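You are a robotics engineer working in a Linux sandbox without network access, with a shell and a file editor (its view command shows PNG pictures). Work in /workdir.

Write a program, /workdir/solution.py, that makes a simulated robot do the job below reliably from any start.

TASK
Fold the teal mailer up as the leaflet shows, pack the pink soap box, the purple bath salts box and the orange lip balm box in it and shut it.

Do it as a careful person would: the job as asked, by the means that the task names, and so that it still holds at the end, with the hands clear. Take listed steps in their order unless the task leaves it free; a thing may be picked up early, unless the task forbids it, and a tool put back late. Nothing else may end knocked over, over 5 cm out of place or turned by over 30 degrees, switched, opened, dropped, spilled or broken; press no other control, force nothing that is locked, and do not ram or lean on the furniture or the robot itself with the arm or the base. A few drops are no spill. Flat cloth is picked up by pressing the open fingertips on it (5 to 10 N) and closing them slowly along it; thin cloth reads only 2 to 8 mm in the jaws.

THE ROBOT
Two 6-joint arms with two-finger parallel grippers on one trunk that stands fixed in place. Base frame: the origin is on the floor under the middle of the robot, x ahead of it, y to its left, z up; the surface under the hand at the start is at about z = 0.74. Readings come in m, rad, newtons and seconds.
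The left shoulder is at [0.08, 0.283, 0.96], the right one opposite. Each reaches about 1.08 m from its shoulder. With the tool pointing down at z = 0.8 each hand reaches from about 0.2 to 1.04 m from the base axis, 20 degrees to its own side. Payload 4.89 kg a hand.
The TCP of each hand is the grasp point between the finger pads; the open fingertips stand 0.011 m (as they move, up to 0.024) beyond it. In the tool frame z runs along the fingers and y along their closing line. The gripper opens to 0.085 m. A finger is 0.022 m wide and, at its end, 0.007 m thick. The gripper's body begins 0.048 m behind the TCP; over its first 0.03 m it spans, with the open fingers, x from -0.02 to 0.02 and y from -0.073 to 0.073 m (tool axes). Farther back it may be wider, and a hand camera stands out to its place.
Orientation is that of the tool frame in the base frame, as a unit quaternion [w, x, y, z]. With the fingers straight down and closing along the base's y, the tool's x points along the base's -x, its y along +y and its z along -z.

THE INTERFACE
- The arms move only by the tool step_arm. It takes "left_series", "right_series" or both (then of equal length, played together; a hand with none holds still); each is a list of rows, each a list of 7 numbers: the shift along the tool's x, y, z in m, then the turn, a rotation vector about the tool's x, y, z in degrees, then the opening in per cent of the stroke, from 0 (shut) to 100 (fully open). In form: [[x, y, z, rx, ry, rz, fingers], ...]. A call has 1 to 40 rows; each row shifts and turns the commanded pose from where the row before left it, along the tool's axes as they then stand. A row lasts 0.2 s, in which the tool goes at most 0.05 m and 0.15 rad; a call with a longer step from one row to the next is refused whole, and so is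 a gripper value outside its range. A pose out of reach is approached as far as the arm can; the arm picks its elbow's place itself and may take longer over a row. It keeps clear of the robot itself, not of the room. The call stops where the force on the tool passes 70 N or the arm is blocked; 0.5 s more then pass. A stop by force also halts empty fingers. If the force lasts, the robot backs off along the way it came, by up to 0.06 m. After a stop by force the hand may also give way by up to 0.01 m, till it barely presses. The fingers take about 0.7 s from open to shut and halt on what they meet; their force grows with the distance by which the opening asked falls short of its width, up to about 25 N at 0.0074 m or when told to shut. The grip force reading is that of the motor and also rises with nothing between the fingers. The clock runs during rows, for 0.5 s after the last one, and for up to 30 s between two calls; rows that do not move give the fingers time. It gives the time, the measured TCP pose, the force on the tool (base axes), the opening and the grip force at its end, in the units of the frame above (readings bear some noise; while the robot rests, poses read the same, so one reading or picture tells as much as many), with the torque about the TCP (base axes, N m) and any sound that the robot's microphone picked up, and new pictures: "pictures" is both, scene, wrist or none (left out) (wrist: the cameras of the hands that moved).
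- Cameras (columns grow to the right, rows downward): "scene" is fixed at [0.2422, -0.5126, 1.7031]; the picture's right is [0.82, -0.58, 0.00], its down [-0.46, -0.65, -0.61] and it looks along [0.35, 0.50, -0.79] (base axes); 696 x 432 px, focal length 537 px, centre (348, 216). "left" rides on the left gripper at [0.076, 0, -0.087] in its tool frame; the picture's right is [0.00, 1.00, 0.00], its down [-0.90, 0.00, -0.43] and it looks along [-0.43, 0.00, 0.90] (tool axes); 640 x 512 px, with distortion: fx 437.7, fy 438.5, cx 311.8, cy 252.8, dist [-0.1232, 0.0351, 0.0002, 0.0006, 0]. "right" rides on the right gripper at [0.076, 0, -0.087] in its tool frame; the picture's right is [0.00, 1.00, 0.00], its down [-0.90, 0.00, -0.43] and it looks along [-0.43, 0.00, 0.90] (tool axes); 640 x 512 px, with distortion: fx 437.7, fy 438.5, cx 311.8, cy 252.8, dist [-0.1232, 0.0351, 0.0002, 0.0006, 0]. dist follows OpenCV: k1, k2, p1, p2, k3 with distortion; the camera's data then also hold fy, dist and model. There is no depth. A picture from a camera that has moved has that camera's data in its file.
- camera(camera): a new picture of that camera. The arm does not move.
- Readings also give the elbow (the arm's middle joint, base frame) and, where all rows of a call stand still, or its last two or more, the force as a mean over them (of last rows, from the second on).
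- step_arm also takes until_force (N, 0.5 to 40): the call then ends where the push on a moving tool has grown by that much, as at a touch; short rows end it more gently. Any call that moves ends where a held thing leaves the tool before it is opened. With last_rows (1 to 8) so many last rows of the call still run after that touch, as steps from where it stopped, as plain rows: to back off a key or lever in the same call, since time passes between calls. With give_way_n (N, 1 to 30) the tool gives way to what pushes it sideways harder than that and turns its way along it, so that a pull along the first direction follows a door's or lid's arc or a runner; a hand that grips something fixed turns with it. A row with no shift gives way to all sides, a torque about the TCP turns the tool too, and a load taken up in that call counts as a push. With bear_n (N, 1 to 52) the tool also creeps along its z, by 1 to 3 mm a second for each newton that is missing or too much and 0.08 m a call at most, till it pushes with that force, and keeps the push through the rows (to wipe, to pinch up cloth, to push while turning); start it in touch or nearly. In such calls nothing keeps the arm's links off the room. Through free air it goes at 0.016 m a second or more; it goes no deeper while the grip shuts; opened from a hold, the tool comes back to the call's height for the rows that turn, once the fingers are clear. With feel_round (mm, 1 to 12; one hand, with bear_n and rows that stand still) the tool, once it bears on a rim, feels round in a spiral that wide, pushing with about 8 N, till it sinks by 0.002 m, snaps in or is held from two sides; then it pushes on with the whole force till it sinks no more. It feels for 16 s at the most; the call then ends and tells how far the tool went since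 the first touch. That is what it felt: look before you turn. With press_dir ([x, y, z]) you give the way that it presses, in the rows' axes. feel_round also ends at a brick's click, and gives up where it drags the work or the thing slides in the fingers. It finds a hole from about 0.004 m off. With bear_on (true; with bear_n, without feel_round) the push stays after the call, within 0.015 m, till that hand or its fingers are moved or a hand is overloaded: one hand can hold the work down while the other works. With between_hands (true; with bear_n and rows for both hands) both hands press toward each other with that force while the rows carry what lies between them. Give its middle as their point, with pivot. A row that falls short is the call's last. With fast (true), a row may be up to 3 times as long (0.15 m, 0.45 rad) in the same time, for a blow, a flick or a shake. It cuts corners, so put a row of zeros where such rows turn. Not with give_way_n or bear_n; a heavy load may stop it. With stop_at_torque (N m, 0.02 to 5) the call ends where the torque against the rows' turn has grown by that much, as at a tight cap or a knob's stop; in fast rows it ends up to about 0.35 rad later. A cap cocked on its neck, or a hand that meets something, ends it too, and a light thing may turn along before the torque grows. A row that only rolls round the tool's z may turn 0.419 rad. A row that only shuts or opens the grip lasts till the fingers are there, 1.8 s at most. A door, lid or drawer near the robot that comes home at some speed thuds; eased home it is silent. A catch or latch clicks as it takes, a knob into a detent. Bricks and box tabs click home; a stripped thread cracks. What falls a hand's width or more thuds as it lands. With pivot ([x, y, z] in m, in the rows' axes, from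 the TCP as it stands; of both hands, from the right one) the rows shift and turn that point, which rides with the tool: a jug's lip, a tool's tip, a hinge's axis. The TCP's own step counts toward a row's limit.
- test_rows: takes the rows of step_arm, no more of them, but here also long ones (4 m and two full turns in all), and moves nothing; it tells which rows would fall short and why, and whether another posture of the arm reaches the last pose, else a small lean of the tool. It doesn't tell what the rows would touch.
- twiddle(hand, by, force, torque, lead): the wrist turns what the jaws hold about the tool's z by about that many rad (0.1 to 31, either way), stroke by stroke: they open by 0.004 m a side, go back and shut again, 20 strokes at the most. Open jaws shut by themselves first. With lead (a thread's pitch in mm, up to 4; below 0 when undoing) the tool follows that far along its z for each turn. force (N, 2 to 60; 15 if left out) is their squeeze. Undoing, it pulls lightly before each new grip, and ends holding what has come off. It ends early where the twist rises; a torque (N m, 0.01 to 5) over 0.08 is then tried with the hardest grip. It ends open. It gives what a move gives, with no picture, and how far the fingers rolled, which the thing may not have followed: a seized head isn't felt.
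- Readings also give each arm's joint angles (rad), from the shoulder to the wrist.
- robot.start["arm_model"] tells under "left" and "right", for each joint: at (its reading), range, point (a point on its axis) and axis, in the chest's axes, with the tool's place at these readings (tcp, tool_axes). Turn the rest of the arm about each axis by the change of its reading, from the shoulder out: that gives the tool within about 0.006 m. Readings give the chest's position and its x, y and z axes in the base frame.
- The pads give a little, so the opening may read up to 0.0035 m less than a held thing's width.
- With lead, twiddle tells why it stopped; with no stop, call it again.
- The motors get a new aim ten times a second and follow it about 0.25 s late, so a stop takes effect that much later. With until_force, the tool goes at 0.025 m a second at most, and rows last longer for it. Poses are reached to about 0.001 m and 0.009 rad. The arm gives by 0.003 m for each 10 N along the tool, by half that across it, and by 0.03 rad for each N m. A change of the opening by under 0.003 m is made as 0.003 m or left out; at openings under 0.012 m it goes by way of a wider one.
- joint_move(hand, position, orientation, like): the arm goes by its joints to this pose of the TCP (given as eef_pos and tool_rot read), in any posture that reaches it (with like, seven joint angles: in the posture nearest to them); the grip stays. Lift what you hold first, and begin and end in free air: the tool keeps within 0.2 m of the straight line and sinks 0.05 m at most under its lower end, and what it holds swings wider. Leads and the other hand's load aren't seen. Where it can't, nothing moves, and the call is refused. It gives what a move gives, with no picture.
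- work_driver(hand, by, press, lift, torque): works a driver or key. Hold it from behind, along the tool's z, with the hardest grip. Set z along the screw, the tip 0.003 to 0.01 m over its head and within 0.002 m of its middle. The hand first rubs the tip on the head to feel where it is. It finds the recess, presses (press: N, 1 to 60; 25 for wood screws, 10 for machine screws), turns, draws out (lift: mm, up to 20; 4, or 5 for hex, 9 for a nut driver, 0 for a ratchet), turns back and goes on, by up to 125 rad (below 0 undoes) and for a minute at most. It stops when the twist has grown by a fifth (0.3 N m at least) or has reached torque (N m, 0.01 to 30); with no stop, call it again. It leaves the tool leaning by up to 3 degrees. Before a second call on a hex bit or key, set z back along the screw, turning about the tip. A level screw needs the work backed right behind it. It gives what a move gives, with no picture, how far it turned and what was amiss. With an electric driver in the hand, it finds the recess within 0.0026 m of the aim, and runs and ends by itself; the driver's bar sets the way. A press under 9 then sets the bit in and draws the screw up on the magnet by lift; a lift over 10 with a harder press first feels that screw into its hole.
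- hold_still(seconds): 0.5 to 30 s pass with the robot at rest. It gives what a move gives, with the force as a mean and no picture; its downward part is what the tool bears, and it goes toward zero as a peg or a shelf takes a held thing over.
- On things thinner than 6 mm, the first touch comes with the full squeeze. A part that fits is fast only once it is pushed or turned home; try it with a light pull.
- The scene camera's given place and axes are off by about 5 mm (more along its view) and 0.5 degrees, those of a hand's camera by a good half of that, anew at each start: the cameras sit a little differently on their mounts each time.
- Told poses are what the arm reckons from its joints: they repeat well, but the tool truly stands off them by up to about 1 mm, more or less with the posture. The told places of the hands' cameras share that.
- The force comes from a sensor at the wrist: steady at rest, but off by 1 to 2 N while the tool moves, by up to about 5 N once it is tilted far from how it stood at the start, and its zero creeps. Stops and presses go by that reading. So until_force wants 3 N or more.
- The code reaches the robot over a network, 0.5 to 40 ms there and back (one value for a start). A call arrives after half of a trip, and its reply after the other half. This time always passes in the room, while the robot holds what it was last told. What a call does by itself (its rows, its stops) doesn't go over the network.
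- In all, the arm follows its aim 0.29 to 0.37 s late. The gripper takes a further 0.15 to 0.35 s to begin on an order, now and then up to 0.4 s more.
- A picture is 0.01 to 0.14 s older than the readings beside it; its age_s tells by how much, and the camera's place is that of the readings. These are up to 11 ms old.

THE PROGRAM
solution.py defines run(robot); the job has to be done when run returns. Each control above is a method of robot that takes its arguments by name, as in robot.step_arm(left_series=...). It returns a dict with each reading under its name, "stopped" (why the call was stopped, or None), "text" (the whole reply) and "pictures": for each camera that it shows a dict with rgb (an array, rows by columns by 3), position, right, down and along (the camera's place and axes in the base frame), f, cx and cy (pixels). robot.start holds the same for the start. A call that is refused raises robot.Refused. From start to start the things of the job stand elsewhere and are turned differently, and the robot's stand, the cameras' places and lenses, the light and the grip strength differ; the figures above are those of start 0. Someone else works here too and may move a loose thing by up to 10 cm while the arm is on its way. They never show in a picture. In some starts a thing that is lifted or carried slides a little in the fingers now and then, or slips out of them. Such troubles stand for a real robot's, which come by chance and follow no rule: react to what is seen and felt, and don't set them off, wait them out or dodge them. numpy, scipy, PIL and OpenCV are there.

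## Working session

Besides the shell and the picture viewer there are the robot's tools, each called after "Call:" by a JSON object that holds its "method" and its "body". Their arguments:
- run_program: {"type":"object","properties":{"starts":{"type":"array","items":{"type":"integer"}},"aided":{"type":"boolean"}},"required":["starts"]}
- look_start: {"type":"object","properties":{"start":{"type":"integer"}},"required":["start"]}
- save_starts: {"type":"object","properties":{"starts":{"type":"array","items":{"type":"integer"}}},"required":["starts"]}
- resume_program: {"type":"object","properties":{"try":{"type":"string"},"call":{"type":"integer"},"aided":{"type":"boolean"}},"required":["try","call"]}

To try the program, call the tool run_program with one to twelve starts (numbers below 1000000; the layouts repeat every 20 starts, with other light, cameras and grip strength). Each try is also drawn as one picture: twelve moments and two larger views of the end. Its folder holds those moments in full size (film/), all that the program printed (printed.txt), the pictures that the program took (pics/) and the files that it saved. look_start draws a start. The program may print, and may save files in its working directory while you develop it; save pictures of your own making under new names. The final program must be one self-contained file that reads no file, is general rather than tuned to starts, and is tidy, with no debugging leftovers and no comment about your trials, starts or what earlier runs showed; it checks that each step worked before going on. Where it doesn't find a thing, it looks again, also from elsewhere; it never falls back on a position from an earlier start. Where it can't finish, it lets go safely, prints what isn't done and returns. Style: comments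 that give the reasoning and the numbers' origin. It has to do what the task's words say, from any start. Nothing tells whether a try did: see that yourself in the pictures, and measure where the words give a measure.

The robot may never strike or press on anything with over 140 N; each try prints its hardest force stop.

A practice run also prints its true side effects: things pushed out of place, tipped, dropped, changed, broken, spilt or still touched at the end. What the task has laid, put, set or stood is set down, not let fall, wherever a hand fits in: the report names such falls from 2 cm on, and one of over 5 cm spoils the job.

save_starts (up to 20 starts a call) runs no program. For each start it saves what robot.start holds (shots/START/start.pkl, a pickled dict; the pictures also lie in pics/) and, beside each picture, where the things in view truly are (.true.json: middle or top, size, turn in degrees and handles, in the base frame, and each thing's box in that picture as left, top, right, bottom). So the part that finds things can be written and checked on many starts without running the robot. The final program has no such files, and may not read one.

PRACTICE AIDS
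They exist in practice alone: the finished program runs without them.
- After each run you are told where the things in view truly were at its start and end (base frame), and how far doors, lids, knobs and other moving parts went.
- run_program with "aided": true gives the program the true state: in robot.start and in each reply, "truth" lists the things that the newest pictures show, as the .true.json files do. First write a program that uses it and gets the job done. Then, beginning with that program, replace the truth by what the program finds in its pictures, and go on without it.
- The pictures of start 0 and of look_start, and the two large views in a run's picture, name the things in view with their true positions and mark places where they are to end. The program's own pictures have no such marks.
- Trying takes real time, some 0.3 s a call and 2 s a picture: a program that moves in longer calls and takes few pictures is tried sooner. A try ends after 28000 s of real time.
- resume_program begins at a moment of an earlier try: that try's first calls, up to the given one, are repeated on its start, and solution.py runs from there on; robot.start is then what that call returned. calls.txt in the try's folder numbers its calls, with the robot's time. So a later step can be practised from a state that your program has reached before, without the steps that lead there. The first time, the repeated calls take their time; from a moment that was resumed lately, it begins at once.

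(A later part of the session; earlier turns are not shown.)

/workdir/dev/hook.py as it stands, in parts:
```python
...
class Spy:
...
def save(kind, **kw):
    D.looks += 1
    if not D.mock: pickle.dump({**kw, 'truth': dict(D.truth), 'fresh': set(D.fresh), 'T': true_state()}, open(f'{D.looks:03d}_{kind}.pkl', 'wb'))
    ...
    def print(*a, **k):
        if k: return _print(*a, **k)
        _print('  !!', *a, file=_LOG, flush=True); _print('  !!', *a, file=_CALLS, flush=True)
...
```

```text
truly, at the end (base frame, m): teal mailer middle [0.452, 0.033, 0.741], turned -85.0 degrees; teal mailer left wall top middle [0.444, 0.123, 0.806], turned to 93.6 degrees (shut 90.0, open 0.0); teal mailer right wall top middle [0.46, -0.057, 0.806], turned to 93.3 degrees (shut 90.0, open 0.0); teal mailer lid middle [0.452, 0.033, 0.805], turned to 90.7 degrees (shut 90.0, open 0.0); teal mailer left lid wing middle [0.446, 0.115, 0.781], turned to 89.1 degrees (shut 90.0, open 0.0); teal mailer right lid wing middle [0.46, -0.049, 0.781], turned to 89.2 degrees (shut 90.0, open 0.0); teal mailer right front ear middle [0.428, -0.06, 0.773], turned to 89.5 degrees (shut 90.0, open 0.0); teal mailer left inner wall middle [0.445, 0.119, 0.774], turned to 85.7 degrees (shut 90.0, open 0.0); teal mailer left outer wall middle [0.444, 0.126, 0.774], turned to 89.6 degrees (shut 90.0, open 0.0); teal mailer right inner wall middle [0.459, -0.053, 0.774], turned to 86.0 degrees (shut 90.0, open 0.0); teal mailer right outer wall middle [0.46, -0.06, 0.774], turned to 89.6 degrees (shut 90.0, open 0.0); teal mailer front wall middle [0.395, 0.028, 0.774], turned to 89.2 degrees (shut 90.0, open 0.0); teal mailer tuck flap middle [0.398, 0.028, 0.774], turned to 88.9 degrees (shut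 90.0, open 0.0); teal mailer back wall middle [0.508, 0.038, 0.774], turned to 91.2 degrees (shut 90.0, open 0.0)
truly, parts that move: teal mailer left back ear turns from 90 (shut) to 0 (open) degrees: 0 at the start, -1.1 to 143.9 on the way, 89.5 at the end; teal mailer left lid wing turns from 90 (shut) to 0 (open) degrees: 0 at the start, -1.2 to 156.3 on the way, 89.1 at the end; teal mailer left outer wall turns from 90 (shut) to 0 (open) degrees: -0 at the start, -0 to 90.4 on the way, 89.6 at the end; teal mailer left wall top turns from 90 (shut) to 0 (open) degrees: 0 at the start, -0.1 to 94.8 on the way, 93.6 at the end; teal mailer left inner wall turns from 90 (shut) to 0 (open) degrees: 0 at the start, 0 to 105.9 on the way, 85.7 at the end; teal mailer back wall turns from 90 (shut) to 0 (open) degrees: -0 at the start, -0 to 91.2 on the way, 91.2 at the end; teal mailer lid turns from 90 (shut) to 0 (open) degrees: -0 at the start, -2.2 to 90.8 on the way, 90.7 at the end; teal mailer left front ear turns from 90 (shut) to 0 (open) degrees: -0 at the start, -8.3 to 145.9 on the way, 89.5 at the end
bring the mailer into reach: the box is not between the fingers
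The mailer is folded, packed and shut.

start 109: the program ran to its end; ended at 954 s after 420 calls; force stops 0; side effects: none; picture: runs/070_start109/film.png
truly, at the start (base frame, m): teal mailer middle [0.74, 0.166, 0.741], turned -111.0 degrees; pink soap box middle [0.866, 0.461, 0.75], turned -21.0 degrees; teal mailer inside top [0.744, 0.165, 0.743], turned -111.0 degrees; purple bath salts box middle [0.755, -0.046, 0.749], turned -83.0 degrees; orange lip balm box middle [0.831, -0.187, 0.749], turned -31.0 degrees; teal mailer left front ear middle [0.701, 0.305, 0.741], turned to -0.0 degrees (shut 90.0, open 0.0); teal mailer left outer wall middle [0.786, 0.284, 0.741], turned to -0.0 degrees (shut 90.0, open 0.0); teal mailer front wall middle [0.658, 0.199, 0.741], turned to 0.0 degrees (shut 90.0, open 0.0); teal mailer left wall top middle [0.8, 0.317, 0.741], turned to 0.0 degrees (shut 90.0, open 0.0); teal mailer left inner wall middle [0.812, 0.35, 0.741], turned to 0.0 degrees (shut 90.0, open 0.0); teal mailer left back ear middle [0.864, 0.241, 0.741], turned to 0.0 degrees (shut 90.0, open 0.0); teal mailer right front ear middle [0.617, 0.091, 0.741], turned to -0.0 degrees (shut 90.0, open 0.0); teal mailer right inner wall middle [0.668, -0.017, 0.741], turned to 0.0 degrees (shut 90.0, open 0.0); teal mailer back wall middle [0.823, 0.134, 0.741], turned to -0.0 degrees (shut 90.0, open 0.0); teal mailer right wall top middle [0.681, 0.016, 0.741], turned to 0.0 degrees (shut 90.0, open 0.0); small folded green t-shirt middle [0.703, -0.403, 0.771], turned -89.0 degrees
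truly, at the end (base frame, m): teal mailer middle [0.606, 0.033, 0.741], turned -85.0 degrees; teal mailer left wall top middle [0.598, 0.123, 0.806], turned to 93.2 degrees (shut 90.0, open 0.0); teal mailer right wall top middle [0.613, -0.057, 0.807], turned to 89.6 degrees (shut 90.0, open 0.0); teal mailer lid middle [0.606, 0.033, 0.806], turned to 89.3 degrees (shut 90.0, open 0.0); teal mailer left lid wing middle [0.599, 0.115, 0.782], turned to 89.0 degrees (shut 90.0, open 0.0); teal mailer right lid wing middle [0.613, -0.049, 0.782], turned to 89.0 degrees (shut 90.0, open 0.0); teal mailer left front ear middle [0.567, 0.12, 0.773], turned to 89.5 degrees (shut 90.0, open 0.0); teal mailer right front ear middle [0.581, -0.059, 0.773], turned to 89.5 degrees (shut 90.0, open 0.0); teal mailer left inner wall middle [0.599, 0.119, 0.774], turned to 86.2 degrees (shut 90.0, open 0.0); teal mailer left outer wall middle [0.598, 0.126, 0.774], turned to 89.6 degrees (shut 90.0, open 0.0); teal mailer tuck flap middle [0.552, 0.029, 0.777], turned to 90.4 degrees (shut 90.0, open 0.0); teal mailer right inner wall middle [0.613, -0.053, 0.775], turned to 89.7 degrees (shut 90.0, open 0.0); teal mailer right outer wall middle [0.613, -0.06, 0.774], turned to 89.6 degrees (shut 90.0, open 0.0); teal mailer front wall middle [0.549, 0.029, 0.774], turned to 89.3 degrees (shut 90.0, open 0.0); teal mailer back wall middle [0.661, 0.038, 0.774], turned to 91.1 degrees (shut 90.0, open 0.0)
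truly, parts that move: teal mailer left front ear turns from 90 (shut) to 0 (open) degrees: -0 at the start, -4.1 to 145.3 on the way, 89.5 at the end; teal mailer left outer wall turns from 90 (shut) to 0 (open) degrees: -0 at the start, -0 to 90.5 on the way, 89.6 at the end; teal mailer front wall turns from 90 (shut) to 0 (open) degrees: 0 at the start, 0 to 136.8 on the way, 89.3 at the end; teal mailer left wall top turns from 90 (shut) to 0 (open) degrees: 0 at the start, 0 to 94.4 on the way, 93.2 at the end; teal mailer left inner wall turns from 90 (shut) to 0 (open) degrees: 0 at the start, 0 to 126.6 on the way, 86.2 at the end; teal mailer left back ear turns from 90 (shut) to 0 (open) degrees: 0 at the start, -1.2 to 140.4 on the way, 89.5 at the end; teal mailer right front ear turns from 90 (shut) to 0 (open) degrees: -0 at the start, -4.1 to 145.1 on the way, 89.5 at the end; teal mailer right inner wall turns from 90 (shut) to 0 (open) degrees: 0 at the start, 0 to 123.3 on the way, 89.7 at the end
pack the pink soap box: the fingers met something above the table
The mailer is folded, packed and shut.

start 111: the program ran to its end; ended at 1093 s after 476 calls; force stops 0; side effects: none; picture: runs/070_start111/film.png
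truly, at the start (base frame, m): teal mailer middle [0.749, 0.305, 0.741], turned 155.0 degrees; pink soap box middle [0.692, 0.566, 0.75], turned 11.0 degrees; teal mailer inside top [0.747, 0.302, 0.743], turned 155.0 degrees; purple bath salts box middle [0.827, 0.017, 0.749], turned -91.0 degrees; orange lip balm box middle [0.907, 0.098, 0.749], turned 73.0 degrees; teal mailer tuck flap middle [0.64, 0.069, 0.741], turned to -0.0 degrees (shut 90.0, open 0.0); teal mailer lid middle [0.675, 0.145, 0.741], turned to -0.0 degrees (shut 90.0, open 0.0); teal mailer right lid wing middle [0.579, 0.189, 0.741], turned to 0.0 degrees (shut 90.0, open 0.0); teal mailer left lid wing middle [0.771, 0.101, 0.741], turned to 0.0 degrees (shut 90.0, open 0.0); teal mailer right inner wall middle [0.57, 0.388, 0.741], turned to 0.0 degrees (shut 90.0, open 0.0); teal mailer right wall top middle [0.602, 0.373, 0.741], turned to 0.0 degrees (shut 90.0, open 0.0); teal mailer back wall middle [0.712, 0.224, 0.741], turned to -0.0 degrees (shut 90.0, open 0.0); teal mailer right outer wall middle [0.634, 0.358, 0.741], turned to -0.0 degrees (shut 90.0, open 0.0); teal mailer right back ear middle [0.608, 0.274, 0.741], turned to 0.0 degrees (shut 90.0, open 0.0); teal mailer left back ear middle [0.817, 0.178, 0.741], turned to 0.0 degrees (shut 90.0, open 0.0); teal mailer right front ear middle [0.681, 0.433, 0.741], turned to -0.0 degrees (shut 90.0, open 0.0)
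truly, at the end (base frame, m): teal mailer middle [0.602, 0.082, 0.741], turned -87.0 degrees; teal mailer left wall top middle [0.598, 0.172, 0.806], turned to 93.7 degrees (shut 90.0, open 0.0); teal mailer right wall top middle [0.606, -0.008, 0.806], turned to 93.4 degrees (shut 90.0, open 0.0); teal mailer lid middle [0.602, 0.082, 0.806], turned to 89.5 degrees (shut 90.0, open 0.0); teal mailer left lid wing middle [0.598, 0.164, 0.782], turned to 90.1 degrees (shut 90.0, open 0.0); teal mailer right lid wing middle [0.606, 0.0, 0.782], turned to 89.0 degrees (shut 90.0, open 0.0); teal mailer right front ear middle [0.575, -0.009, 0.773], turned to 89.5 degrees (shut 90.0, open 0.0); teal mailer left inner wall middle [0.598, 0.168, 0.774], turned to 85.7 degrees (shut 90.0, open 0.0); teal mailer left outer wall middle [0.597, 0.176, 0.774], turned to 89.6 degrees (shut 90.0, open 0.0); teal mailer right inner wall middle [0.606, -0.004, 0.774], turned to 85.9 degrees (shut 90.0, open 0.0); teal mailer right outer wall middle [0.607, -0.011, 0.774], turned to 89.6 degrees (shut 90.0, open 0.0); teal mailer tuck flap middle [0.548, 0.08, 0.776], turned to 90.2 degrees (shut 90.0, open 0.0); teal mailer front wall middle [0.545, 0.079, 0.774], turned to 89.3 degrees (shut 90.0, open 0.0); teal mailer back wall middle [0.658, 0.085, 0.774], turned to 91.1 degrees (shut 90.0, open 0.0)
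truly, parts that move: teal mailer tuck flap turns from 90 (shut) to 0 (open) degrees: -0 at the start, -0 to 122.3 on the way, 90.2 at the end; teal mailer lid turns from 90 (shut) to 0 (open) degrees: -0 at the start, -0.5 to 89.5 on the way, 89.5 at the end; teal mailer right lid wing turns from 90 (shut) to 0 (open) degrees: 0 at the start, 0 to 155.6 on the way, 89 at the end; teal mailer left lid wing turns from 90 (shut) to 0 (open) degrees: 0 at the start, -1.2 to 158.2 on the way, 90.1 at the end; teal mailer right inner wall turns from 90 (shut) to 0 (open) degrees: 0 at the start, 0 to 125.1 on the way, 85.9 at the end; teal mailer right wall top turns from 90 (shut) to 0 (open) degrees: 0 at the start, -0.5 to 94.7 on the way, 93.4 at the end; teal mailer back wall turns from 90 (shut) to 0 (open) degrees: -0 at the start, -0 to 91.1 on the way, 91.1 at the end; teal mailer right outer wall turns from 90 (shut) to 0 (open) degrees: -0 at the start, -0 to 91.6 on the way, 89.6 at the end
The mailer is folded, packed and shut.

start 112: the program ran to its end; ended at 967 s after 432 calls; force stops 1, the hardest at 70 N; side effects: none; picture: runs/070_start112/film.png
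truly, at the start (base frame, m): teal mailer middle [0.585, 0.232, 0.741], turned -50.0 degrees; pink soap box middle [0.465, 0.511, 0.75], turned 115.0 degrees; teal mailer inside top [0.589, 0.235, 0.743], turned -50.0 degrees; purple bath salts box middle [0.585, -0.05, 0.749], turned -5.0 degrees; orange lip balm box middle [0.755, -0.08, 0.749], turned 17.0 degrees; teal mailer left inner wall middle [0.46, 0.384, 0.741], turned to 0.0 degrees (shut 90.0, open 0.0); teal mailer left wall top middle [0.482, 0.357, 0.741], turned to 0.0 degrees (shut 90.0, open 0.0); teal mailer right front ear middle [0.591, 0.088, 0.741], turned to -0.0 degrees (shut 90.0, open 0.0); teal mailer left outer wall middle [0.505, 0.329, 0.741], turned to -0.0 degrees (shut 90.0, open 0.0); teal mailer left back ear middle [0.58, 0.377, 0.741], turned to 0.0 degrees (shut 90.0, open 0.0); teal mailer right inner wall middle [0.711, 0.081, 0.741], turned to 0.0 degrees (shut 90.0, open 0.0); teal mailer right wall top middle [0.689, 0.108, 0.741], turned to 0.0 degrees (shut 90.0, open 0.0); teal mailer left front ear middle [0.445, 0.265, 0.741], turned to -0.0 degrees (shut 90.0, open 0.0); teal mailer left lid wing middle [0.654, 0.427, 0.741], turned to 0.0 degrees (shut 90.0, open 0.0); teal mailer right outer wall middle [0.666, 0.135, 0.741], turned to -0.0 degrees (shut 90.0, open 0.0); teal mailer front wall middle [0.517, 0.176, 0.741], turned to 0.0 degrees (shut 90.0, open 0.0)
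truly, at the end (base frame, m): teal mailer middle [0.451, 0.032, 0.741], turned -88.0 degrees; teal mailer left wall top middle [0.447, 0.122, 0.806], turned to 93.6 degrees (shut 90.0, open 0.0); teal mailer right wall top middle [0.454, -0.058, 0.806], turned to 93.1 degrees (shut 90.0, open 0.0); teal mailer lid middle [0.451, 0.032, 0.806], turned to 89.2 degrees (shut 90.0, open 0.0); teal mailer left lid wing middle [0.448, 0.114, 0.782], turned to 89.5 degrees (shut 90.0, open 0.0); teal mailer right lid wing middle [0.454, -0.05, 0.782], turned to 89.0 degrees (shut 90.0, open 0.0); teal mailer left front ear middle [0.415, 0.121, 0.773], turned to 89.5 degrees (shut 90.0, open 0.0); teal mailer right front ear middle [0.422, -0.059, 0.773], turned to 89.5 degrees (shut 90.0, open 0.0); teal mailer left inner wall middle [0.447, 0.118, 0.774], turned to 85.7 degrees (shut 90.0, open 0.0); teal mailer left outer wall middle [0.447, 0.125, 0.774], turned to 89.6 degrees (shut 90.0, open 0.0); teal mailer tuck flap middle [0.397, 0.03, 0.777], turned to 90.4 degrees (shut 90.0, open 0.0); teal mailer right inner wall middle [0.454, -0.054, 0.774], turned to 86.2 degrees (shut 90.0, open 0.0); teal mailer right outer wall middle [0.454, -0.061, 0.774], turned to 89.6 degrees (shut 90.0, open 0.0); teal mailer front wall middle [0.394, 0.03, 0.774], turned to 89.3 degrees (shut 90.0, open 0.0); teal mailer back wall middle [0.507, 0.034, 0.774], turned to 91.1 degrees (shut 90.0, open 0.0)
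truly, parts that move: teal mailer left inner wall turns from 90 (shut) to 0 (open) degrees: 0 at the start, 0 to 107.5 on the way, 85.7 at the end; teal mailer left wall top turns from 90 (shut) to 0 (open) degrees: 0 at the start, 0 to 99.5 on the way, 93.6 at the end; teal mailer right front ear turns from 90 (shut) to 0 (open) degrees: -0 at the start, -6 to 145.4 on the way, 89.5 at the end; teal mailer left outer wall turns from 90 (shut) to 0 (open) degrees: -0 at the start, -0 to 90.4 on the way, 89.6 at the end; teal mailer left back ear turns from 90 (shut) to 0 (open) degrees: 0 at the start, -1.1 to 142 on the way, 89.5 at the end; teal mailer right inner wall turns from 90 (shut) to 0 (open) degrees: 0 at the start, 0 to 121.5 on the way, 86.2 at the end; teal mailer right wall top turns from 90 (shut) to 0 (open) degrees: 0 at the start, -0.4 to 94.4 on the way, 93.1 at the end; teal mailer left front ear turns from 90 (shut) to 0 (open) degrees: -0 at the start, -6 to 144.3 on the way, 89.5 at the end
fold the front wall up: stopped in row 3 (left hand): the force on the tool passed its limit at 70 N (the readings are from after the stop); the commanded pose is now the measured one
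The mailer is folded, packed and shut.

start 114: the program ran to its end; ended at 929 s after 413 calls; force stops 0; side effects: none; picture: runs/070_start114/film.png
truly, at the start (base frame, m): teal mailer middle [0.664, 0.241, 0.741], turned -94.0 degrees; pink soap box middle [0.861, 0.505, 0.75], turned 135.0 degrees; teal mailer inside top [0.668, 0.241, 0.743], turned -94.0 degrees; purple bath salts box middle [0.735, -0.048, 0.749], turned -83.0 degrees; orange lip balm box middle [0.953, -0.042, 0.749], turned 18.0 degrees; teal mailer right inner wall middle [0.651, 0.045, 0.741], turned to 0.0 degrees (shut 90.0, open 0.0); teal mailer right wall top middle [0.654, 0.08, 0.741], turned to 0.0 degrees (shut 90.0, open 0.0); teal mailer right outer wall middle [0.656, 0.116, 0.741], turned to -0.0 degrees (shut 90.0, open 0.0); teal mailer right front ear middle [0.569, 0.132, 0.741], turned to -0.0 degrees (shut 90.0, open 0.0); teal mailer right back ear middle [0.744, 0.121, 0.741], turned to 0.0 degrees (shut 90.0, open 0.0); teal mailer left front ear middle [0.584, 0.362, 0.741], turned to -0.0 degrees (shut 90.0, open 0.0); teal mailer right lid wing middle [0.833, 0.124, 0.741], turned to 0.0 degrees (shut 90.0, open 0.0); teal mailer left inner wall middle [0.677, 0.438, 0.741], turned to 0.0 degrees (shut 90.0, open 0.0); teal mailer left wall top middle [0.675, 0.403, 0.741], turned to 0.0 degrees (shut 90.0, open 0.0); teal mailer left outer wall middle [0.672, 0.367, 0.741], turned to -0.0 degrees (shut 90.0, open 0.0); teal mailer front wall middle [0.576, 0.247, 0.741], turned to 0.0 degrees (shut 90.0, open 0.0)
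truly, at the end (base frame, m): teal mailer middle [0.593, 0.025, 0.741], turned -85.0 degrees; teal mailer left wall top middle [0.585, 0.115, 0.806], turned to 93.2 degrees (shut 90.0, open 0.0); teal mailer right wall top middle [0.601, -0.065, 0.806], turned to 93.2 degrees (shut 90.0, open 0.0); teal mailer lid middle [0.593, 0.025, 0.806], turned to 89.0 degrees (shut 90.0, open 0.0); teal mailer left lid wing middle [0.586, 0.107, 0.782], turned to 89.0 degrees (shut 90.0, open 0.0); teal mailer right lid wing middle [0.601, -0.057, 0.782], turned to 89.0 degrees (shut 90.0, open 0.0); teal mailer right front ear middle [0.569, -0.067, 0.773], turned to 89.5 degrees (shut 90.0, open 0.0); teal mailer left inner wall middle [0.585, 0.111, 0.774], turned to 86.2 degrees (shut 90.0, open 0.0); teal mailer left outer wall middle [0.585, 0.118, 0.774], turned to 89.6 degrees (shut 90.0, open 0.0); teal mailer tuck flap middle [0.539, 0.02, 0.777], turned to 90.7 degrees (shut 90.0, open 0.0); teal mailer right inner wall middle [0.601, -0.061, 0.774], turned to 86.2 degrees (shut 90.0, open 0.0); teal mailer right outer wall middle [0.601, -0.068, 0.774], turned to 89.6 degrees (shut 90.0, open 0.0); teal mailer front wall middle [0.536, 0.02, 0.774], turned to 89.2 degrees (shut 90.0, open 0.0); teal mailer back wall middle [0.649, 0.03, 0.774], turned to 91.1 degrees (shut 90.0, open 0.0)
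truly, parts that move: teal mailer right inner wall turns from 90 (shut) to 0 (open) degrees: 0 at the start, 0 to 123.7 on the way, 86.2 at the end; teal mailer right wall top turns from 90 (shut) to 0 (open) degrees: 0 at the start, -0.5 to 94.5 on the way, 93.2 at the end; teal mailer right outer wall turns from 90 (shut) to 0 (open) degrees: -0 at the start, -0.1 to 95.9 on the way, 89.6 at the end; teal mailer right front ear turns from 90 (shut) to 0 (open) degrees: -0 at the start, -6 to 145.4 on the way, 89.5 at the end; teal mailer right back ear turns from 90 (shut) to 0 (open) degrees: 0 at the start, -6.6 to 142.1 on the way, 89.5 at the end; teal mailer left front ear turns from 90 (shut) to 0 (open) degrees: -0 at the start, -6 to 146 on the way, 89.5 at the end; teal mailer right lid wing turns from 90 (shut) to 0 (open) degrees: 0 at the start, -0.5 to 157.2 on the way, 89 at the end; teal mailer left inner wall turns from 90 (shut) to 0 (open) degrees: 0 at the start, 0 to 104.8 on the way, 86.2 at the end
The mailer is folded, packed and shut.

start 115: the program ran to its end; ended at 869 s after 376 calls; force stops 0; side effects: none; picture: runs/070_start115/film.png
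truly, at the start (base frame, m): teal mailer middle [0.543, 0.241, 0.741], turned -95.0 degrees; pink soap box middle [0.728, 0.455, 0.75], turned -64.0 degrees; teal mailer inside top [0.547, 0.241, 0.743], turned -95.0 degrees; purple bath salts box middle [0.633, 0.01, 0.749], turned 167.0 degrees; orange lip balm box middle [0.578, -0.082, 0.749], turned -137.0 degrees; teal mailer left wall top middle [0.558, 0.402, 0.741], turned to 0.0 degrees (shut 90.0, open 0.0); teal mailer left inner wall middle [0.561, 0.437, 0.741], turned to 0.0 degrees (shut 90.0, open 0.0); teal mailer left outer wall middle [0.555, 0.367, 0.741], turned to -0.0 degrees (shut 90.0, open 0.0); teal mailer right inner wall middle [0.524, 0.045, 0.741], turned to 0.0 degrees (shut 90.0, open 0.0); teal mailer left front ear middle [0.466, 0.364, 0.741], turned to -0.0 degrees (shut 90.0, open 0.0); teal mailer right wall top middle [0.527, 0.08, 0.741], turned to 0.0 degrees (shut 90.0, open 0.0); teal mailer left back ear middle [0.641, 0.347, 0.741], turned to 0.0 degrees (shut 90.0, open 0.0); teal mailer right outer wall middle [0.531, 0.116, 0.741], turned to -0.0 degrees (shut 90.0, open 0.0); teal mailer right back ear middle [0.619, 0.118, 0.741], turned to 0.0 degrees (shut 90.0, open 0.0); teal mailer right front ear middle [0.444, 0.135, 0.741], turned to -0.0 degrees (shut 90.0, open 0.0); teal mailer front wall middle [0.454, 0.25, 0.741], turned to 0.0 degrees (shut 90.0, open 0.0)
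truly, at the end (base frame, m): teal mailer middle [0.437, 0.076, 0.741], turned -86.0 degrees; teal mailer left wall top middle [0.432, 0.166, 0.806], turned to 93.5 degrees (shut 90.0, open 0.0); teal mailer right wall top middle [0.443, -0.014, 0.806], turned to 94.8 degrees (shut 90.0, open 0.0); teal mailer lid middle [0.438, 0.076, 0.807], turned to 88.7 degrees (shut 90.0, open 0.0); teal mailer right lid wing middle [0.442, -0.007, 0.783], turned to 88.0 degrees (shut 90.0, open 0.0); teal mailer left lid wing middle [0.432, 0.158, 0.783], turned to 89.8 degrees (shut 90.0, open 0.0); teal mailer right front ear middle [0.411, -0.016, 0.773], turned to 89.5 degrees (shut 90.0, open 0.0); teal mailer left front ear middle [0.4, 0.164, 0.773], turned to 89.5 degrees (shut 90.0, open 0.0); teal mailer tuck flap middle [0.383, 0.073, 0.778], turned to 90.9 degrees (shut 90.0, open 0.0); teal mailer left inner wall middle [0.432, 0.162, 0.774], turned to 85.8 degrees (shut 90.0, open 0.0); teal mailer right inner wall middle [0.442, -0.011, 0.774], turned to 85.5 degrees (shut 90.0, open 0.0); teal mailer right outer wall middle [0.443, -0.017, 0.774], turned to 89.6 degrees (shut 90.0, open 0.0); teal mailer left outer wall middle [0.431, 0.169, 0.774], turned to 89.6 degrees (shut 90.0, open 0.0); teal mailer front wall middle [0.38, 0.073, 0.774], turned to 89.4 degrees (shut 90.0, open 0.0); teal mailer back wall middle [0.493, 0.079, 0.774], turned to 90.9 degrees (shut 90.0, open 0.0)
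truly, parts that move: teal mailer left wall top turns from 90 (shut) to 0 (open) degrees: 0 at the start, 0 to 95 on the way, 93.5 at the end; teal mailer left inner wall turns from 90 (shut) to 0 (open) degrees: 0 at the start, 0 to 109.8 on the way, 85.8 at the end; teal mailer left outer wall turns from 90 (shut) to 0 (open) degrees: -0 at the start, -0 to 90.4 on the way, 89.6 at the end; teal mailer right inner wall turns from 90 (shut) to 0 (open) degrees: 0 at the start, 0 to 122.6 on the way, 85.5 at the end; teal mailer left front ear turns from 90 (shut) to 0 (open) degrees: -0 at the start, -6.3 to 145.4 on the way, 89.5 at the end; teal mailer right wall top turns from 90 (shut) to 0 (open) degrees: 0 at the start, -0.4 to 94.9 on the way, 94.8 at the end; teal mailer left back ear turns from 90 (shut) to 0 (open) degrees: 0 at the start, -1.1 to 140.5 on the way, 89.5 at the end; teal mailer right outer wall turns from 90 (shut) to 0 (open) degrees: -0 at the start, -0.2 to 95.7 on the way, 89.6 at the end
The mailer is folded, packed and shut.

start 118: the program ran to its end; ended at 929 s after 388 calls; force stops 0; side effects: none; picture: runs/070_start118/film.png
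truly, at the start (base frame, m): teal mailer middle [0.503, 0.179, 0.741], turned -77.0 degrees; pink soap box middle [0.905, 0.371, 0.75], turned 104.0 degrees; teal mailer inside top [0.507, 0.18, 0.743], turned -77.0 degrees; purple bath salts box middle [0.707, -0.056, 0.749], turned -78.0 degrees; orange lip balm box middle [0.762, -0.204, 0.749], turned 127.0 degrees; teal mailer left back ear middle [0.562, 0.311, 0.741], turned to 0.0 degrees (shut 90.0, open 0.0); teal mailer left outer wall middle [0.474, 0.302, 0.741], turned to -0.0 degrees (shut 90.0, open 0.0); teal mailer back wall middle [0.59, 0.2, 0.741], turned to -0.0 degrees (shut 90.0, open 0.0); teal mailer left wall top middle [0.465, 0.337, 0.741], turned to 0.0 degrees (shut 90.0, open 0.0); teal mailer left lid wing middle [0.65, 0.323, 0.741], turned to 0.0 degrees (shut 90.0, open 0.0); teal mailer left inner wall middle [0.457, 0.371, 0.741], turned to 0.0 degrees (shut 90.0, open 0.0); teal mailer lid middle [0.674, 0.22, 0.741], turned to -0.0 degrees (shut 90.0, open 0.0); teal mailer left front ear middle [0.391, 0.271, 0.741], turned to -0.0 degrees (shut 90.0, open 0.0); teal mailer front wall middle [0.416, 0.159, 0.741], turned to 0.0 degrees (shut 90.0, open 0.0); teal mailer tuck flap middle [0.756, 0.239, 0.741], turned to -0.0 degrees (shut 90.0, open 0.0); teal mailer right back ear middle [0.615, 0.087, 0.741], turned to 0.0 degrees (shut 90.0, open 0.0)
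truly, at the end (base frame, m): teal mailer middle [0.556, 0.04, 0.741], turned -79.0 degrees; teal mailer left wall top middle [0.538, 0.128, 0.806], turned to 93.3 degrees (shut 90.0, open 0.0); teal mailer right wall top middle [0.574, -0.049, 0.806], turned to 93.1 degrees (shut 90.0, open 0.0); teal mailer lid middle [0.556, 0.04, 0.805], turned to 90.4 degrees (shut 90.0, open 0.0); teal mailer left lid wing middle [0.541, 0.121, 0.781], turned to 89.1 degrees (shut 90.0, open 0.0); teal mailer right lid wing middle [0.573, -0.041, 0.781], turned to 89.1 degrees (shut 90.0, open 0.0); teal mailer left inner wall middle [0.539, 0.124, 0.774], turned to 86.1 degrees (shut 90.0, open 0.0); teal mailer left outer wall middle [0.538, 0.131, 0.774], turned to 89.6 degrees (shut 90.0, open 0.0); teal mailer right front ear middle [0.543, -0.055, 0.773], turned to 89.5 degrees (shut 90.0, open 0.0); teal mailer tuck flap middle [0.503, 0.029, 0.775], turned to 89.2 degrees (shut 90.0, open 0.0); teal mailer front wall middle [0.5, 0.029, 0.774], turned to 89.3 degrees (shut 90.0, open 0.0); teal mailer right inner wall middle [0.573, -0.045, 0.774], turned to 86.3 degrees (shut 90.0, open 0.0); teal mailer right outer wall middle [0.574, -0.052, 0.774], turned to 89.6 degrees (shut 90.0, open 0.0); teal mailer back wall middle [0.611, 0.051, 0.774], turned to 91.1 degrees (shut 90.0, open 0.0)
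truly, parts that move: teal mailer left back ear turns from 90 (shut) to 0 (open) degrees: 0 at the start, -1.2 to 139.3 on the way, 89.5 at the end; teal mailer left outer wall turns from 90 (shut) to 0 (open) degrees: -0 at the start, -0 to 90.4 on the way, 89.6 at the end; teal mailer back wall turns from 90 (shut) to 0 (open) degrees: -0 at the start, -0 to 91.5 on the way, 91.1 at the end; teal mailer left wall top turns from 90 (shut) to 0 (open) degrees: 0 at the start, -0.5 to 94.5 on the way, 93.3 at the end; teal mailer left lid wing turns from 90 (shut) to 0 (open) degrees: 0 at the start, -1.7 to 156.3 on the way, 89.1 at the end; teal mailer left inner wall turns from 90 (shut) to 0 (open) degrees: 0 at the start, 0 to 107.1 on the way, 86.1 at the end; teal mailer lid turns from 90 (shut) to 0 (open) degrees: -0 at the start, -0.6 to 90.4 on the way, 90.4 at the end; teal mailer left front ear turns from 90 (shut) to 0 (open) degrees: -0 at the start, -5.5 to 146.1 on the way, 89.5 at the end
The mailer is folded, packed and shut.
```

```bash
cd /workdir; cmp solution.py runs/070_start100/solution.py && echo same; cp solution.py dev/solution_070.py
python3 - <<'EOF'
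from PIL import Image, ImageDraw
import glob
S=[100,101,102,105,107,108,109,111,112,114,115,118]
im=Image.new('RGB',(4*400,3*300))
for i,s in enumerate(S):
    ps=sorted(glob.glob(f'runs/070_start{s}/pics/*_right.png'))
    a=Image.open(ps[-2]).convert('RGB').crop((120,0,520,300)); ImageDraw.Draw(a).text((5,5),f'{s} {ps[-2][-13:]}',fill=(255,0,0))
    im.paste(a,(i%4*400,i//4*300))
im.save('/tmp/packed.png')
EOF
grep -n -i "stop\|force" runs/070_start112/calls.txt | head; sed -n 1,3p runs/070_start112/calls.txt; ls runs/070_start112/film; ls runs/070_start112/pics | grep png | head -50 | tr '\n' ' '
```

```text
same
1 2.1 s step_arm
2 2.1 s camera
3 2.3 s camera
00_0s.png
01_43s.png
02_74s.png
03_120s.png
04_159s.png
05_229s.png
06_294s.png
07_415s.png
08_518s.png
09_721s.png
10_850s.png
11_967s.png
000_left.png 000_right.png 000_scene.png 002_left.png 003_right.png 005_left.png 006_right.png 009_left.png 010_right.png 014_left.png 028_left.png 029_right.png 042_left.png 043_right.png 056_left.png 057_right.png 059_left.png 060_right.png 063_left.png 064_right.png 067_left.png 068_right.png 070_left.png 071_right.png 086_left.png 087_right.png 111_left.png 112_right.png 150_left.png 151_right.png 166_left.png 167_right.png 179_left.png 180_right.png 187_right.png 201_left.png 202_right.png 210_left.png 223_left.png 224_right.png 232_right.png 247_right.png 284_left.png 285_right.png 292_left.png 308_left.png 322_left.png 323_right.png 327_right.png 330_right.png 
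```

View /tmp/packed.png

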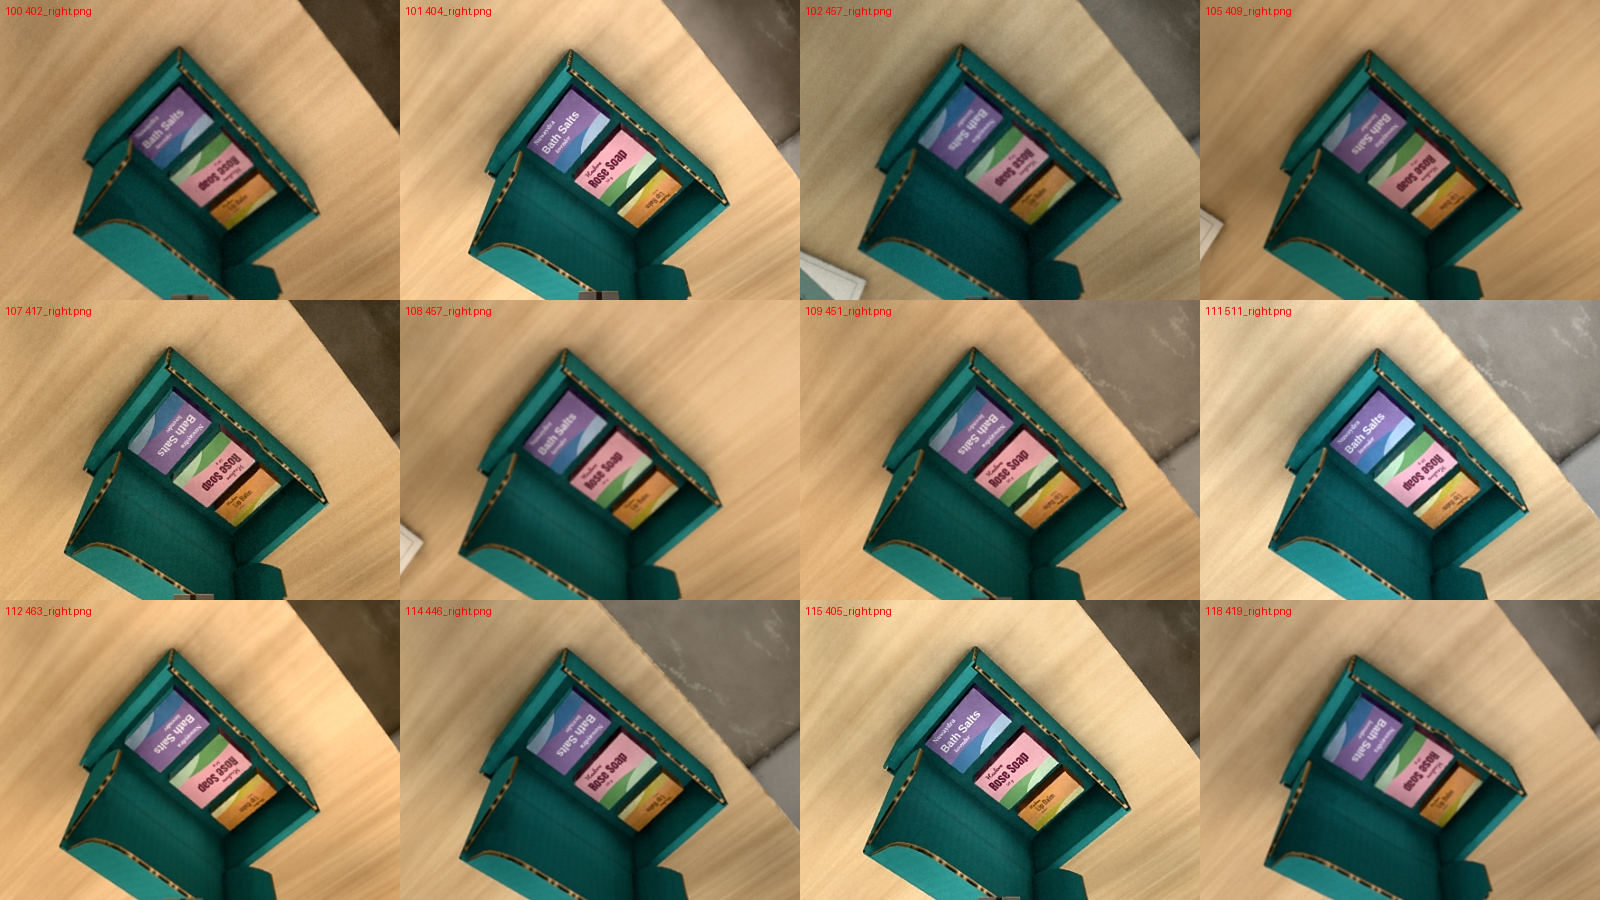

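```bash
cd /workdir; sed -n 56,100p runs/070_start112/calls.txt | tr '\n' ';' | sed 's/step_arm/S/g'; echo; sed -n '/^class Swing/,/^def ear_pose/p' src/5_ways.py; python3 - <<'EOF'
from PIL import Image
im=Image.new('RGB',(1280,512))
for i,n in enumerate(('086_left','087_right')): im.paste(Image.open(f'runs/070_start112/pics/{n}.png').convert('RGB'),(640*i,0))
im.save('/tmp/a.png')
EOF
```

```text
56 105.1 s camera;57 105.2 s camera;58 112.5 s S;59 113.8 s S;60 115.7 s S;61 117.2 s S;62 118.4 s S;63 119.7 s S;64 122.0 s S;65 124.5 s S;66 125.5 s S;67 128.0 s S;68 132.5 s S;69 132.5 s camera;70 132.6 s camera;71 141.4 s S;72 142.6 s S;73 144.5 s S;74 146.0 s S;75 147.3 s S;76 148.5 s S;77 150.8 s S;78 153.3 s S;79 155.5 s S;80 158.8 s S;81 160.7 s S;82 163.0 s S;83 171.7 s S;84 173.3 s S;85 176.8 s hold_still;86 180.7 s S;87 183.2 s S;88 187.7 s S;89 187.7 s camera;90 187.8 s camera;91 193.2 s S;92 196.0 s S;93 197.5 s S;94 199.4 s S;95 200.8 s S;96 202.1 s S;97 203.4 s S;98 207.2 s S;99 209.0 s S;100 211.5 s S;
class Swing:
    """A panel that turns up about a level hinge, and the poses of a finger at its free edge."""

    def __init__(self, hinge, outward, radius, camera):
        self.hinge, self.outward, self.radius, self.camera = hinge + CARD / 2 * Z, outward, radius, camera

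    def toward(self, angle):
        return self.outward * cos(angle) + Z * sin(angle)

    def edge(self, angle, inward):
        return self.hinge + self.radius * self.toward(angle) + inward * self.toward(angle + 90)

    def against_edge(self, angle):
        """Shut fingertips (5 mm to a side) with their outer face on the edge's upper corner."""
        return self.edge(angle, CARD / 2) - CARD * Z + 5 * self.outward

    def under_edge(self, keys, angle):
        """The edge lies on the inner face of one open finger. keys: rows of (angle, the tool's tilt,
        how far the finger reaches past the edge, the opening)."""
        angles, *columns = zip(*keys)
        tilt, depth, width = (np.interp(angle, angles, column) for column in columns)
        end = self.edge(angle, -CARD / 2) - depth * self.toward(max(angle, 90 - tilt))
        return Pose(end + width / 2 * self.toward(180 - tilt), tool(self.camera, *tilt * self.outward[:2]), width)

    def arc(self, keys, start, end, size):
        return [self.under_edge(keys, angle) for angle in steps(start, end, size)]

    def outside(self, keys, angle):
        """The same pose, drawn back till the fingertip passes the edge on its way down or up."""
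        tip, axes, width = self.under_edge(keys, angle)
        overlap = (self.edge(angle, -CARD / 2) - tip) @ self.outward + width / 2 * axes[2, 2]
        return Pose(tip + (max(overlap, 0) + 7) * self.outward, axes, width)


def ear_pose(side, end, wall, angle):
```

View /tmp/a.png

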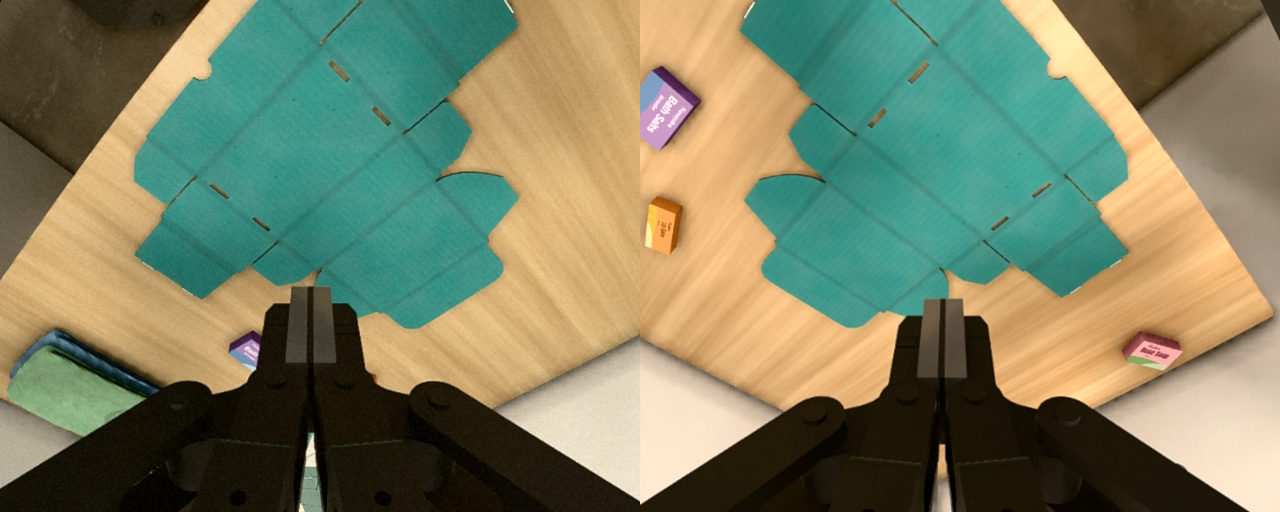

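```bash
cd /workdir; cat > solution.py <<'EOF'
def run(robot):
    s = robot.start
    for h in ('left', 'right'):
        print(h, [round(float(v), 4) for v in s[h + '_eef_pos']], [round(float(v), 1) for v in s[h + '_force']], s[h + '_width'])
    print(s['text'][:200])
EOF
```

```text
(no output)
```

Call:
{"method": "resume_program", "body": {"try": "070_start112", "call": 65, "aided": true}}

```text
start 112: the program ran to its end; ended at 124 s after 0 calls; force stops 0; side effects: gift is still touched; picture: runs/071_start112/film.png
truly, at the start (base frame, m): teal mailer middle [0.585, 0.232, 0.741], turned -50.0 degrees; pink soap box middle [0.465, 0.511, 0.75], turned 115.0 degrees; teal mailer inside top [0.589, 0.235, 0.743], turned -50.0 degrees; purple bath salts box middle [0.585, -0.05, 0.749], turned -5.0 degrees; orange lip balm box middle [0.755, -0.08, 0.749], turned 17.0 degrees; teal mailer left inner wall middle [0.46, 0.384, 0.741], turned to 0.0 degrees (shut 90.0, open 0.0); teal mailer left wall top middle [0.482, 0.357, 0.741], turned to 0.0 degrees (shut 90.0, open 0.0); teal mailer right front ear middle [0.591, 0.088, 0.741], turned to -0.0 degrees (shut 90.0, open 0.0); teal mailer left outer wall middle [0.505, 0.329, 0.741], turned to -0.0 degrees (shut 90.0, open 0.0); teal mailer left back ear middle [0.58, 0.377, 0.741], turned to 0.0 degrees (shut 90.0, open 0.0); teal mailer right inner wall middle [0.711, 0.081, 0.741], turned to 0.0 degrees (shut 90.0, open 0.0); teal mailer right wall top middle [0.689, 0.108, 0.741], turned to 0.0 degrees (shut 90.0, open 0.0); teal mailer left front ear middle [0.445, 0.265, 0.741], turned to -0.0 degrees (shut 90.0, open 0.0); teal mailer left lid wing middle [0.654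, 0.427, 0.741], turned to 0.0 degrees (shut 90.0, open 0.0); teal mailer right outer wall middle [0.666, 0.135, 0.741], turned to -0.0 degrees (shut 90.0, open 0.0); teal mailer front wall middle [0.517, 0.176, 0.741], turned to 0.0 degrees (shut 90.0, open 0.0)
truly, at the end (base frame, m): teal mailer middle [0.452, 0.108, 0.741], turned -89.0 degrees; pink soap box middle [0.465, 0.511, 0.75], turned 115.0 degrees; teal mailer inside top [0.456, 0.108, 0.743], turned -89.0 degrees; purple bath salts box middle [0.623, -0.14, 0.749], turned -5.0 degrees; orange lip balm box middle [0.755, -0.08, 0.749], turned 17.0 degrees; teal mailer front wall middle [0.363, 0.107, 0.742], turned to 0.0 degrees (shut 90.0, open 0.0); teal mailer back wall middle [0.541, 0.11, 0.741], turned to 0.0 degrees (shut 90.0, open 0.0); teal mailer left front ear middle [0.363, 0.222, 0.742], turned to 0.0 degrees (shut 90.0, open 0.0); teal mailer right outer wall middle [0.454, -0.018, 0.742], turned to 0.0 degrees (shut 90.0, open 0.0); teal mailer left outer wall middle [0.45, 0.234, 0.742], turned to 0.1 degrees (shut 90.0, open 0.0); teal mailer right back ear middle [0.542, -0.005, 0.742], turned to 0.1 degrees (shut 90.0, open 0.0); teal mailer left back ear middle [0.538, 0.225, 0.742], turned to 0.2 degrees (shut 90.0, open 0.0); teal mailer right front ear middle [0.367, -0.008, 0.742], turned to 0.0 degrees (shut 90.0, open 0.0); teal mailer lid middle [0.629, 0.111, 0.741], turned to -0.0 degrees (shut 90.0, open 0.0); teal mailer right wall top middle [0.455, -0.054, 0.742], turned to -0.0 degrees (shut 90.0, open 0.0); teal mailer left wall top middle [0.449, 0.27, 0.742], turned to -0.0 degrees (shut 90.0, open 0.0)
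truly, parts that move: teal mailer left inner wall turns from 90 (shut) to 0 (open) degrees: 0 at the start, 0 to 0 on the way, -0 at the end; teal mailer left wall top turns from 90 (shut) to 0 (open) degrees: 0 at the start, 0 to 0 on the way, -0 at the end; teal mailer right front ear turns from 90 (shut) to 0 (open) degrees: -0 at the start, -0 to -0 on the way, 0 at the end; teal mailer left outer wall turns from 90 (shut) to 0 (open) degrees: -0 at the start, -0 to 0.1 on the way, 0.1 at the end; teal mailer left back ear turns from 90 (shut) to 0 (open) degrees: 0 at the start, 0 to 0.2 on the way, 0.2 at the end; teal mailer right inner wall turns from 90 (shut) to 0 (open) degrees: 0 at the start, 0 to 0 on the way, 0 at the end; teal mailer right wall top turns from 90 (shut) to 0 (open) degrees: 0 at the start, 0 to 0 on the way, -0 at the end; teal mailer left front ear turns from 90 (shut) to 0 (open) degrees: -0 at the start, -0 to -0 on the way, 0 at the end
left [0.3203, 0.1272, 0.7636] [0.0, 0.8, 4.8] 0.0
right [0.4761, 0.1084, 0.7564] [-0.1, -0.9, 35.7] 0.0855
time_s: 124.5
left_eef_pos: [0.3203, 0.1272, 0.7636]
left_tool_rot: [0.002, 0.697, 0.717, -0.001]
left_force: [0.0, 0.8, 4.8]
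left_mean force: [0.1, 0.51, 3.56]
left_still pressing with: 5
left_moment
```

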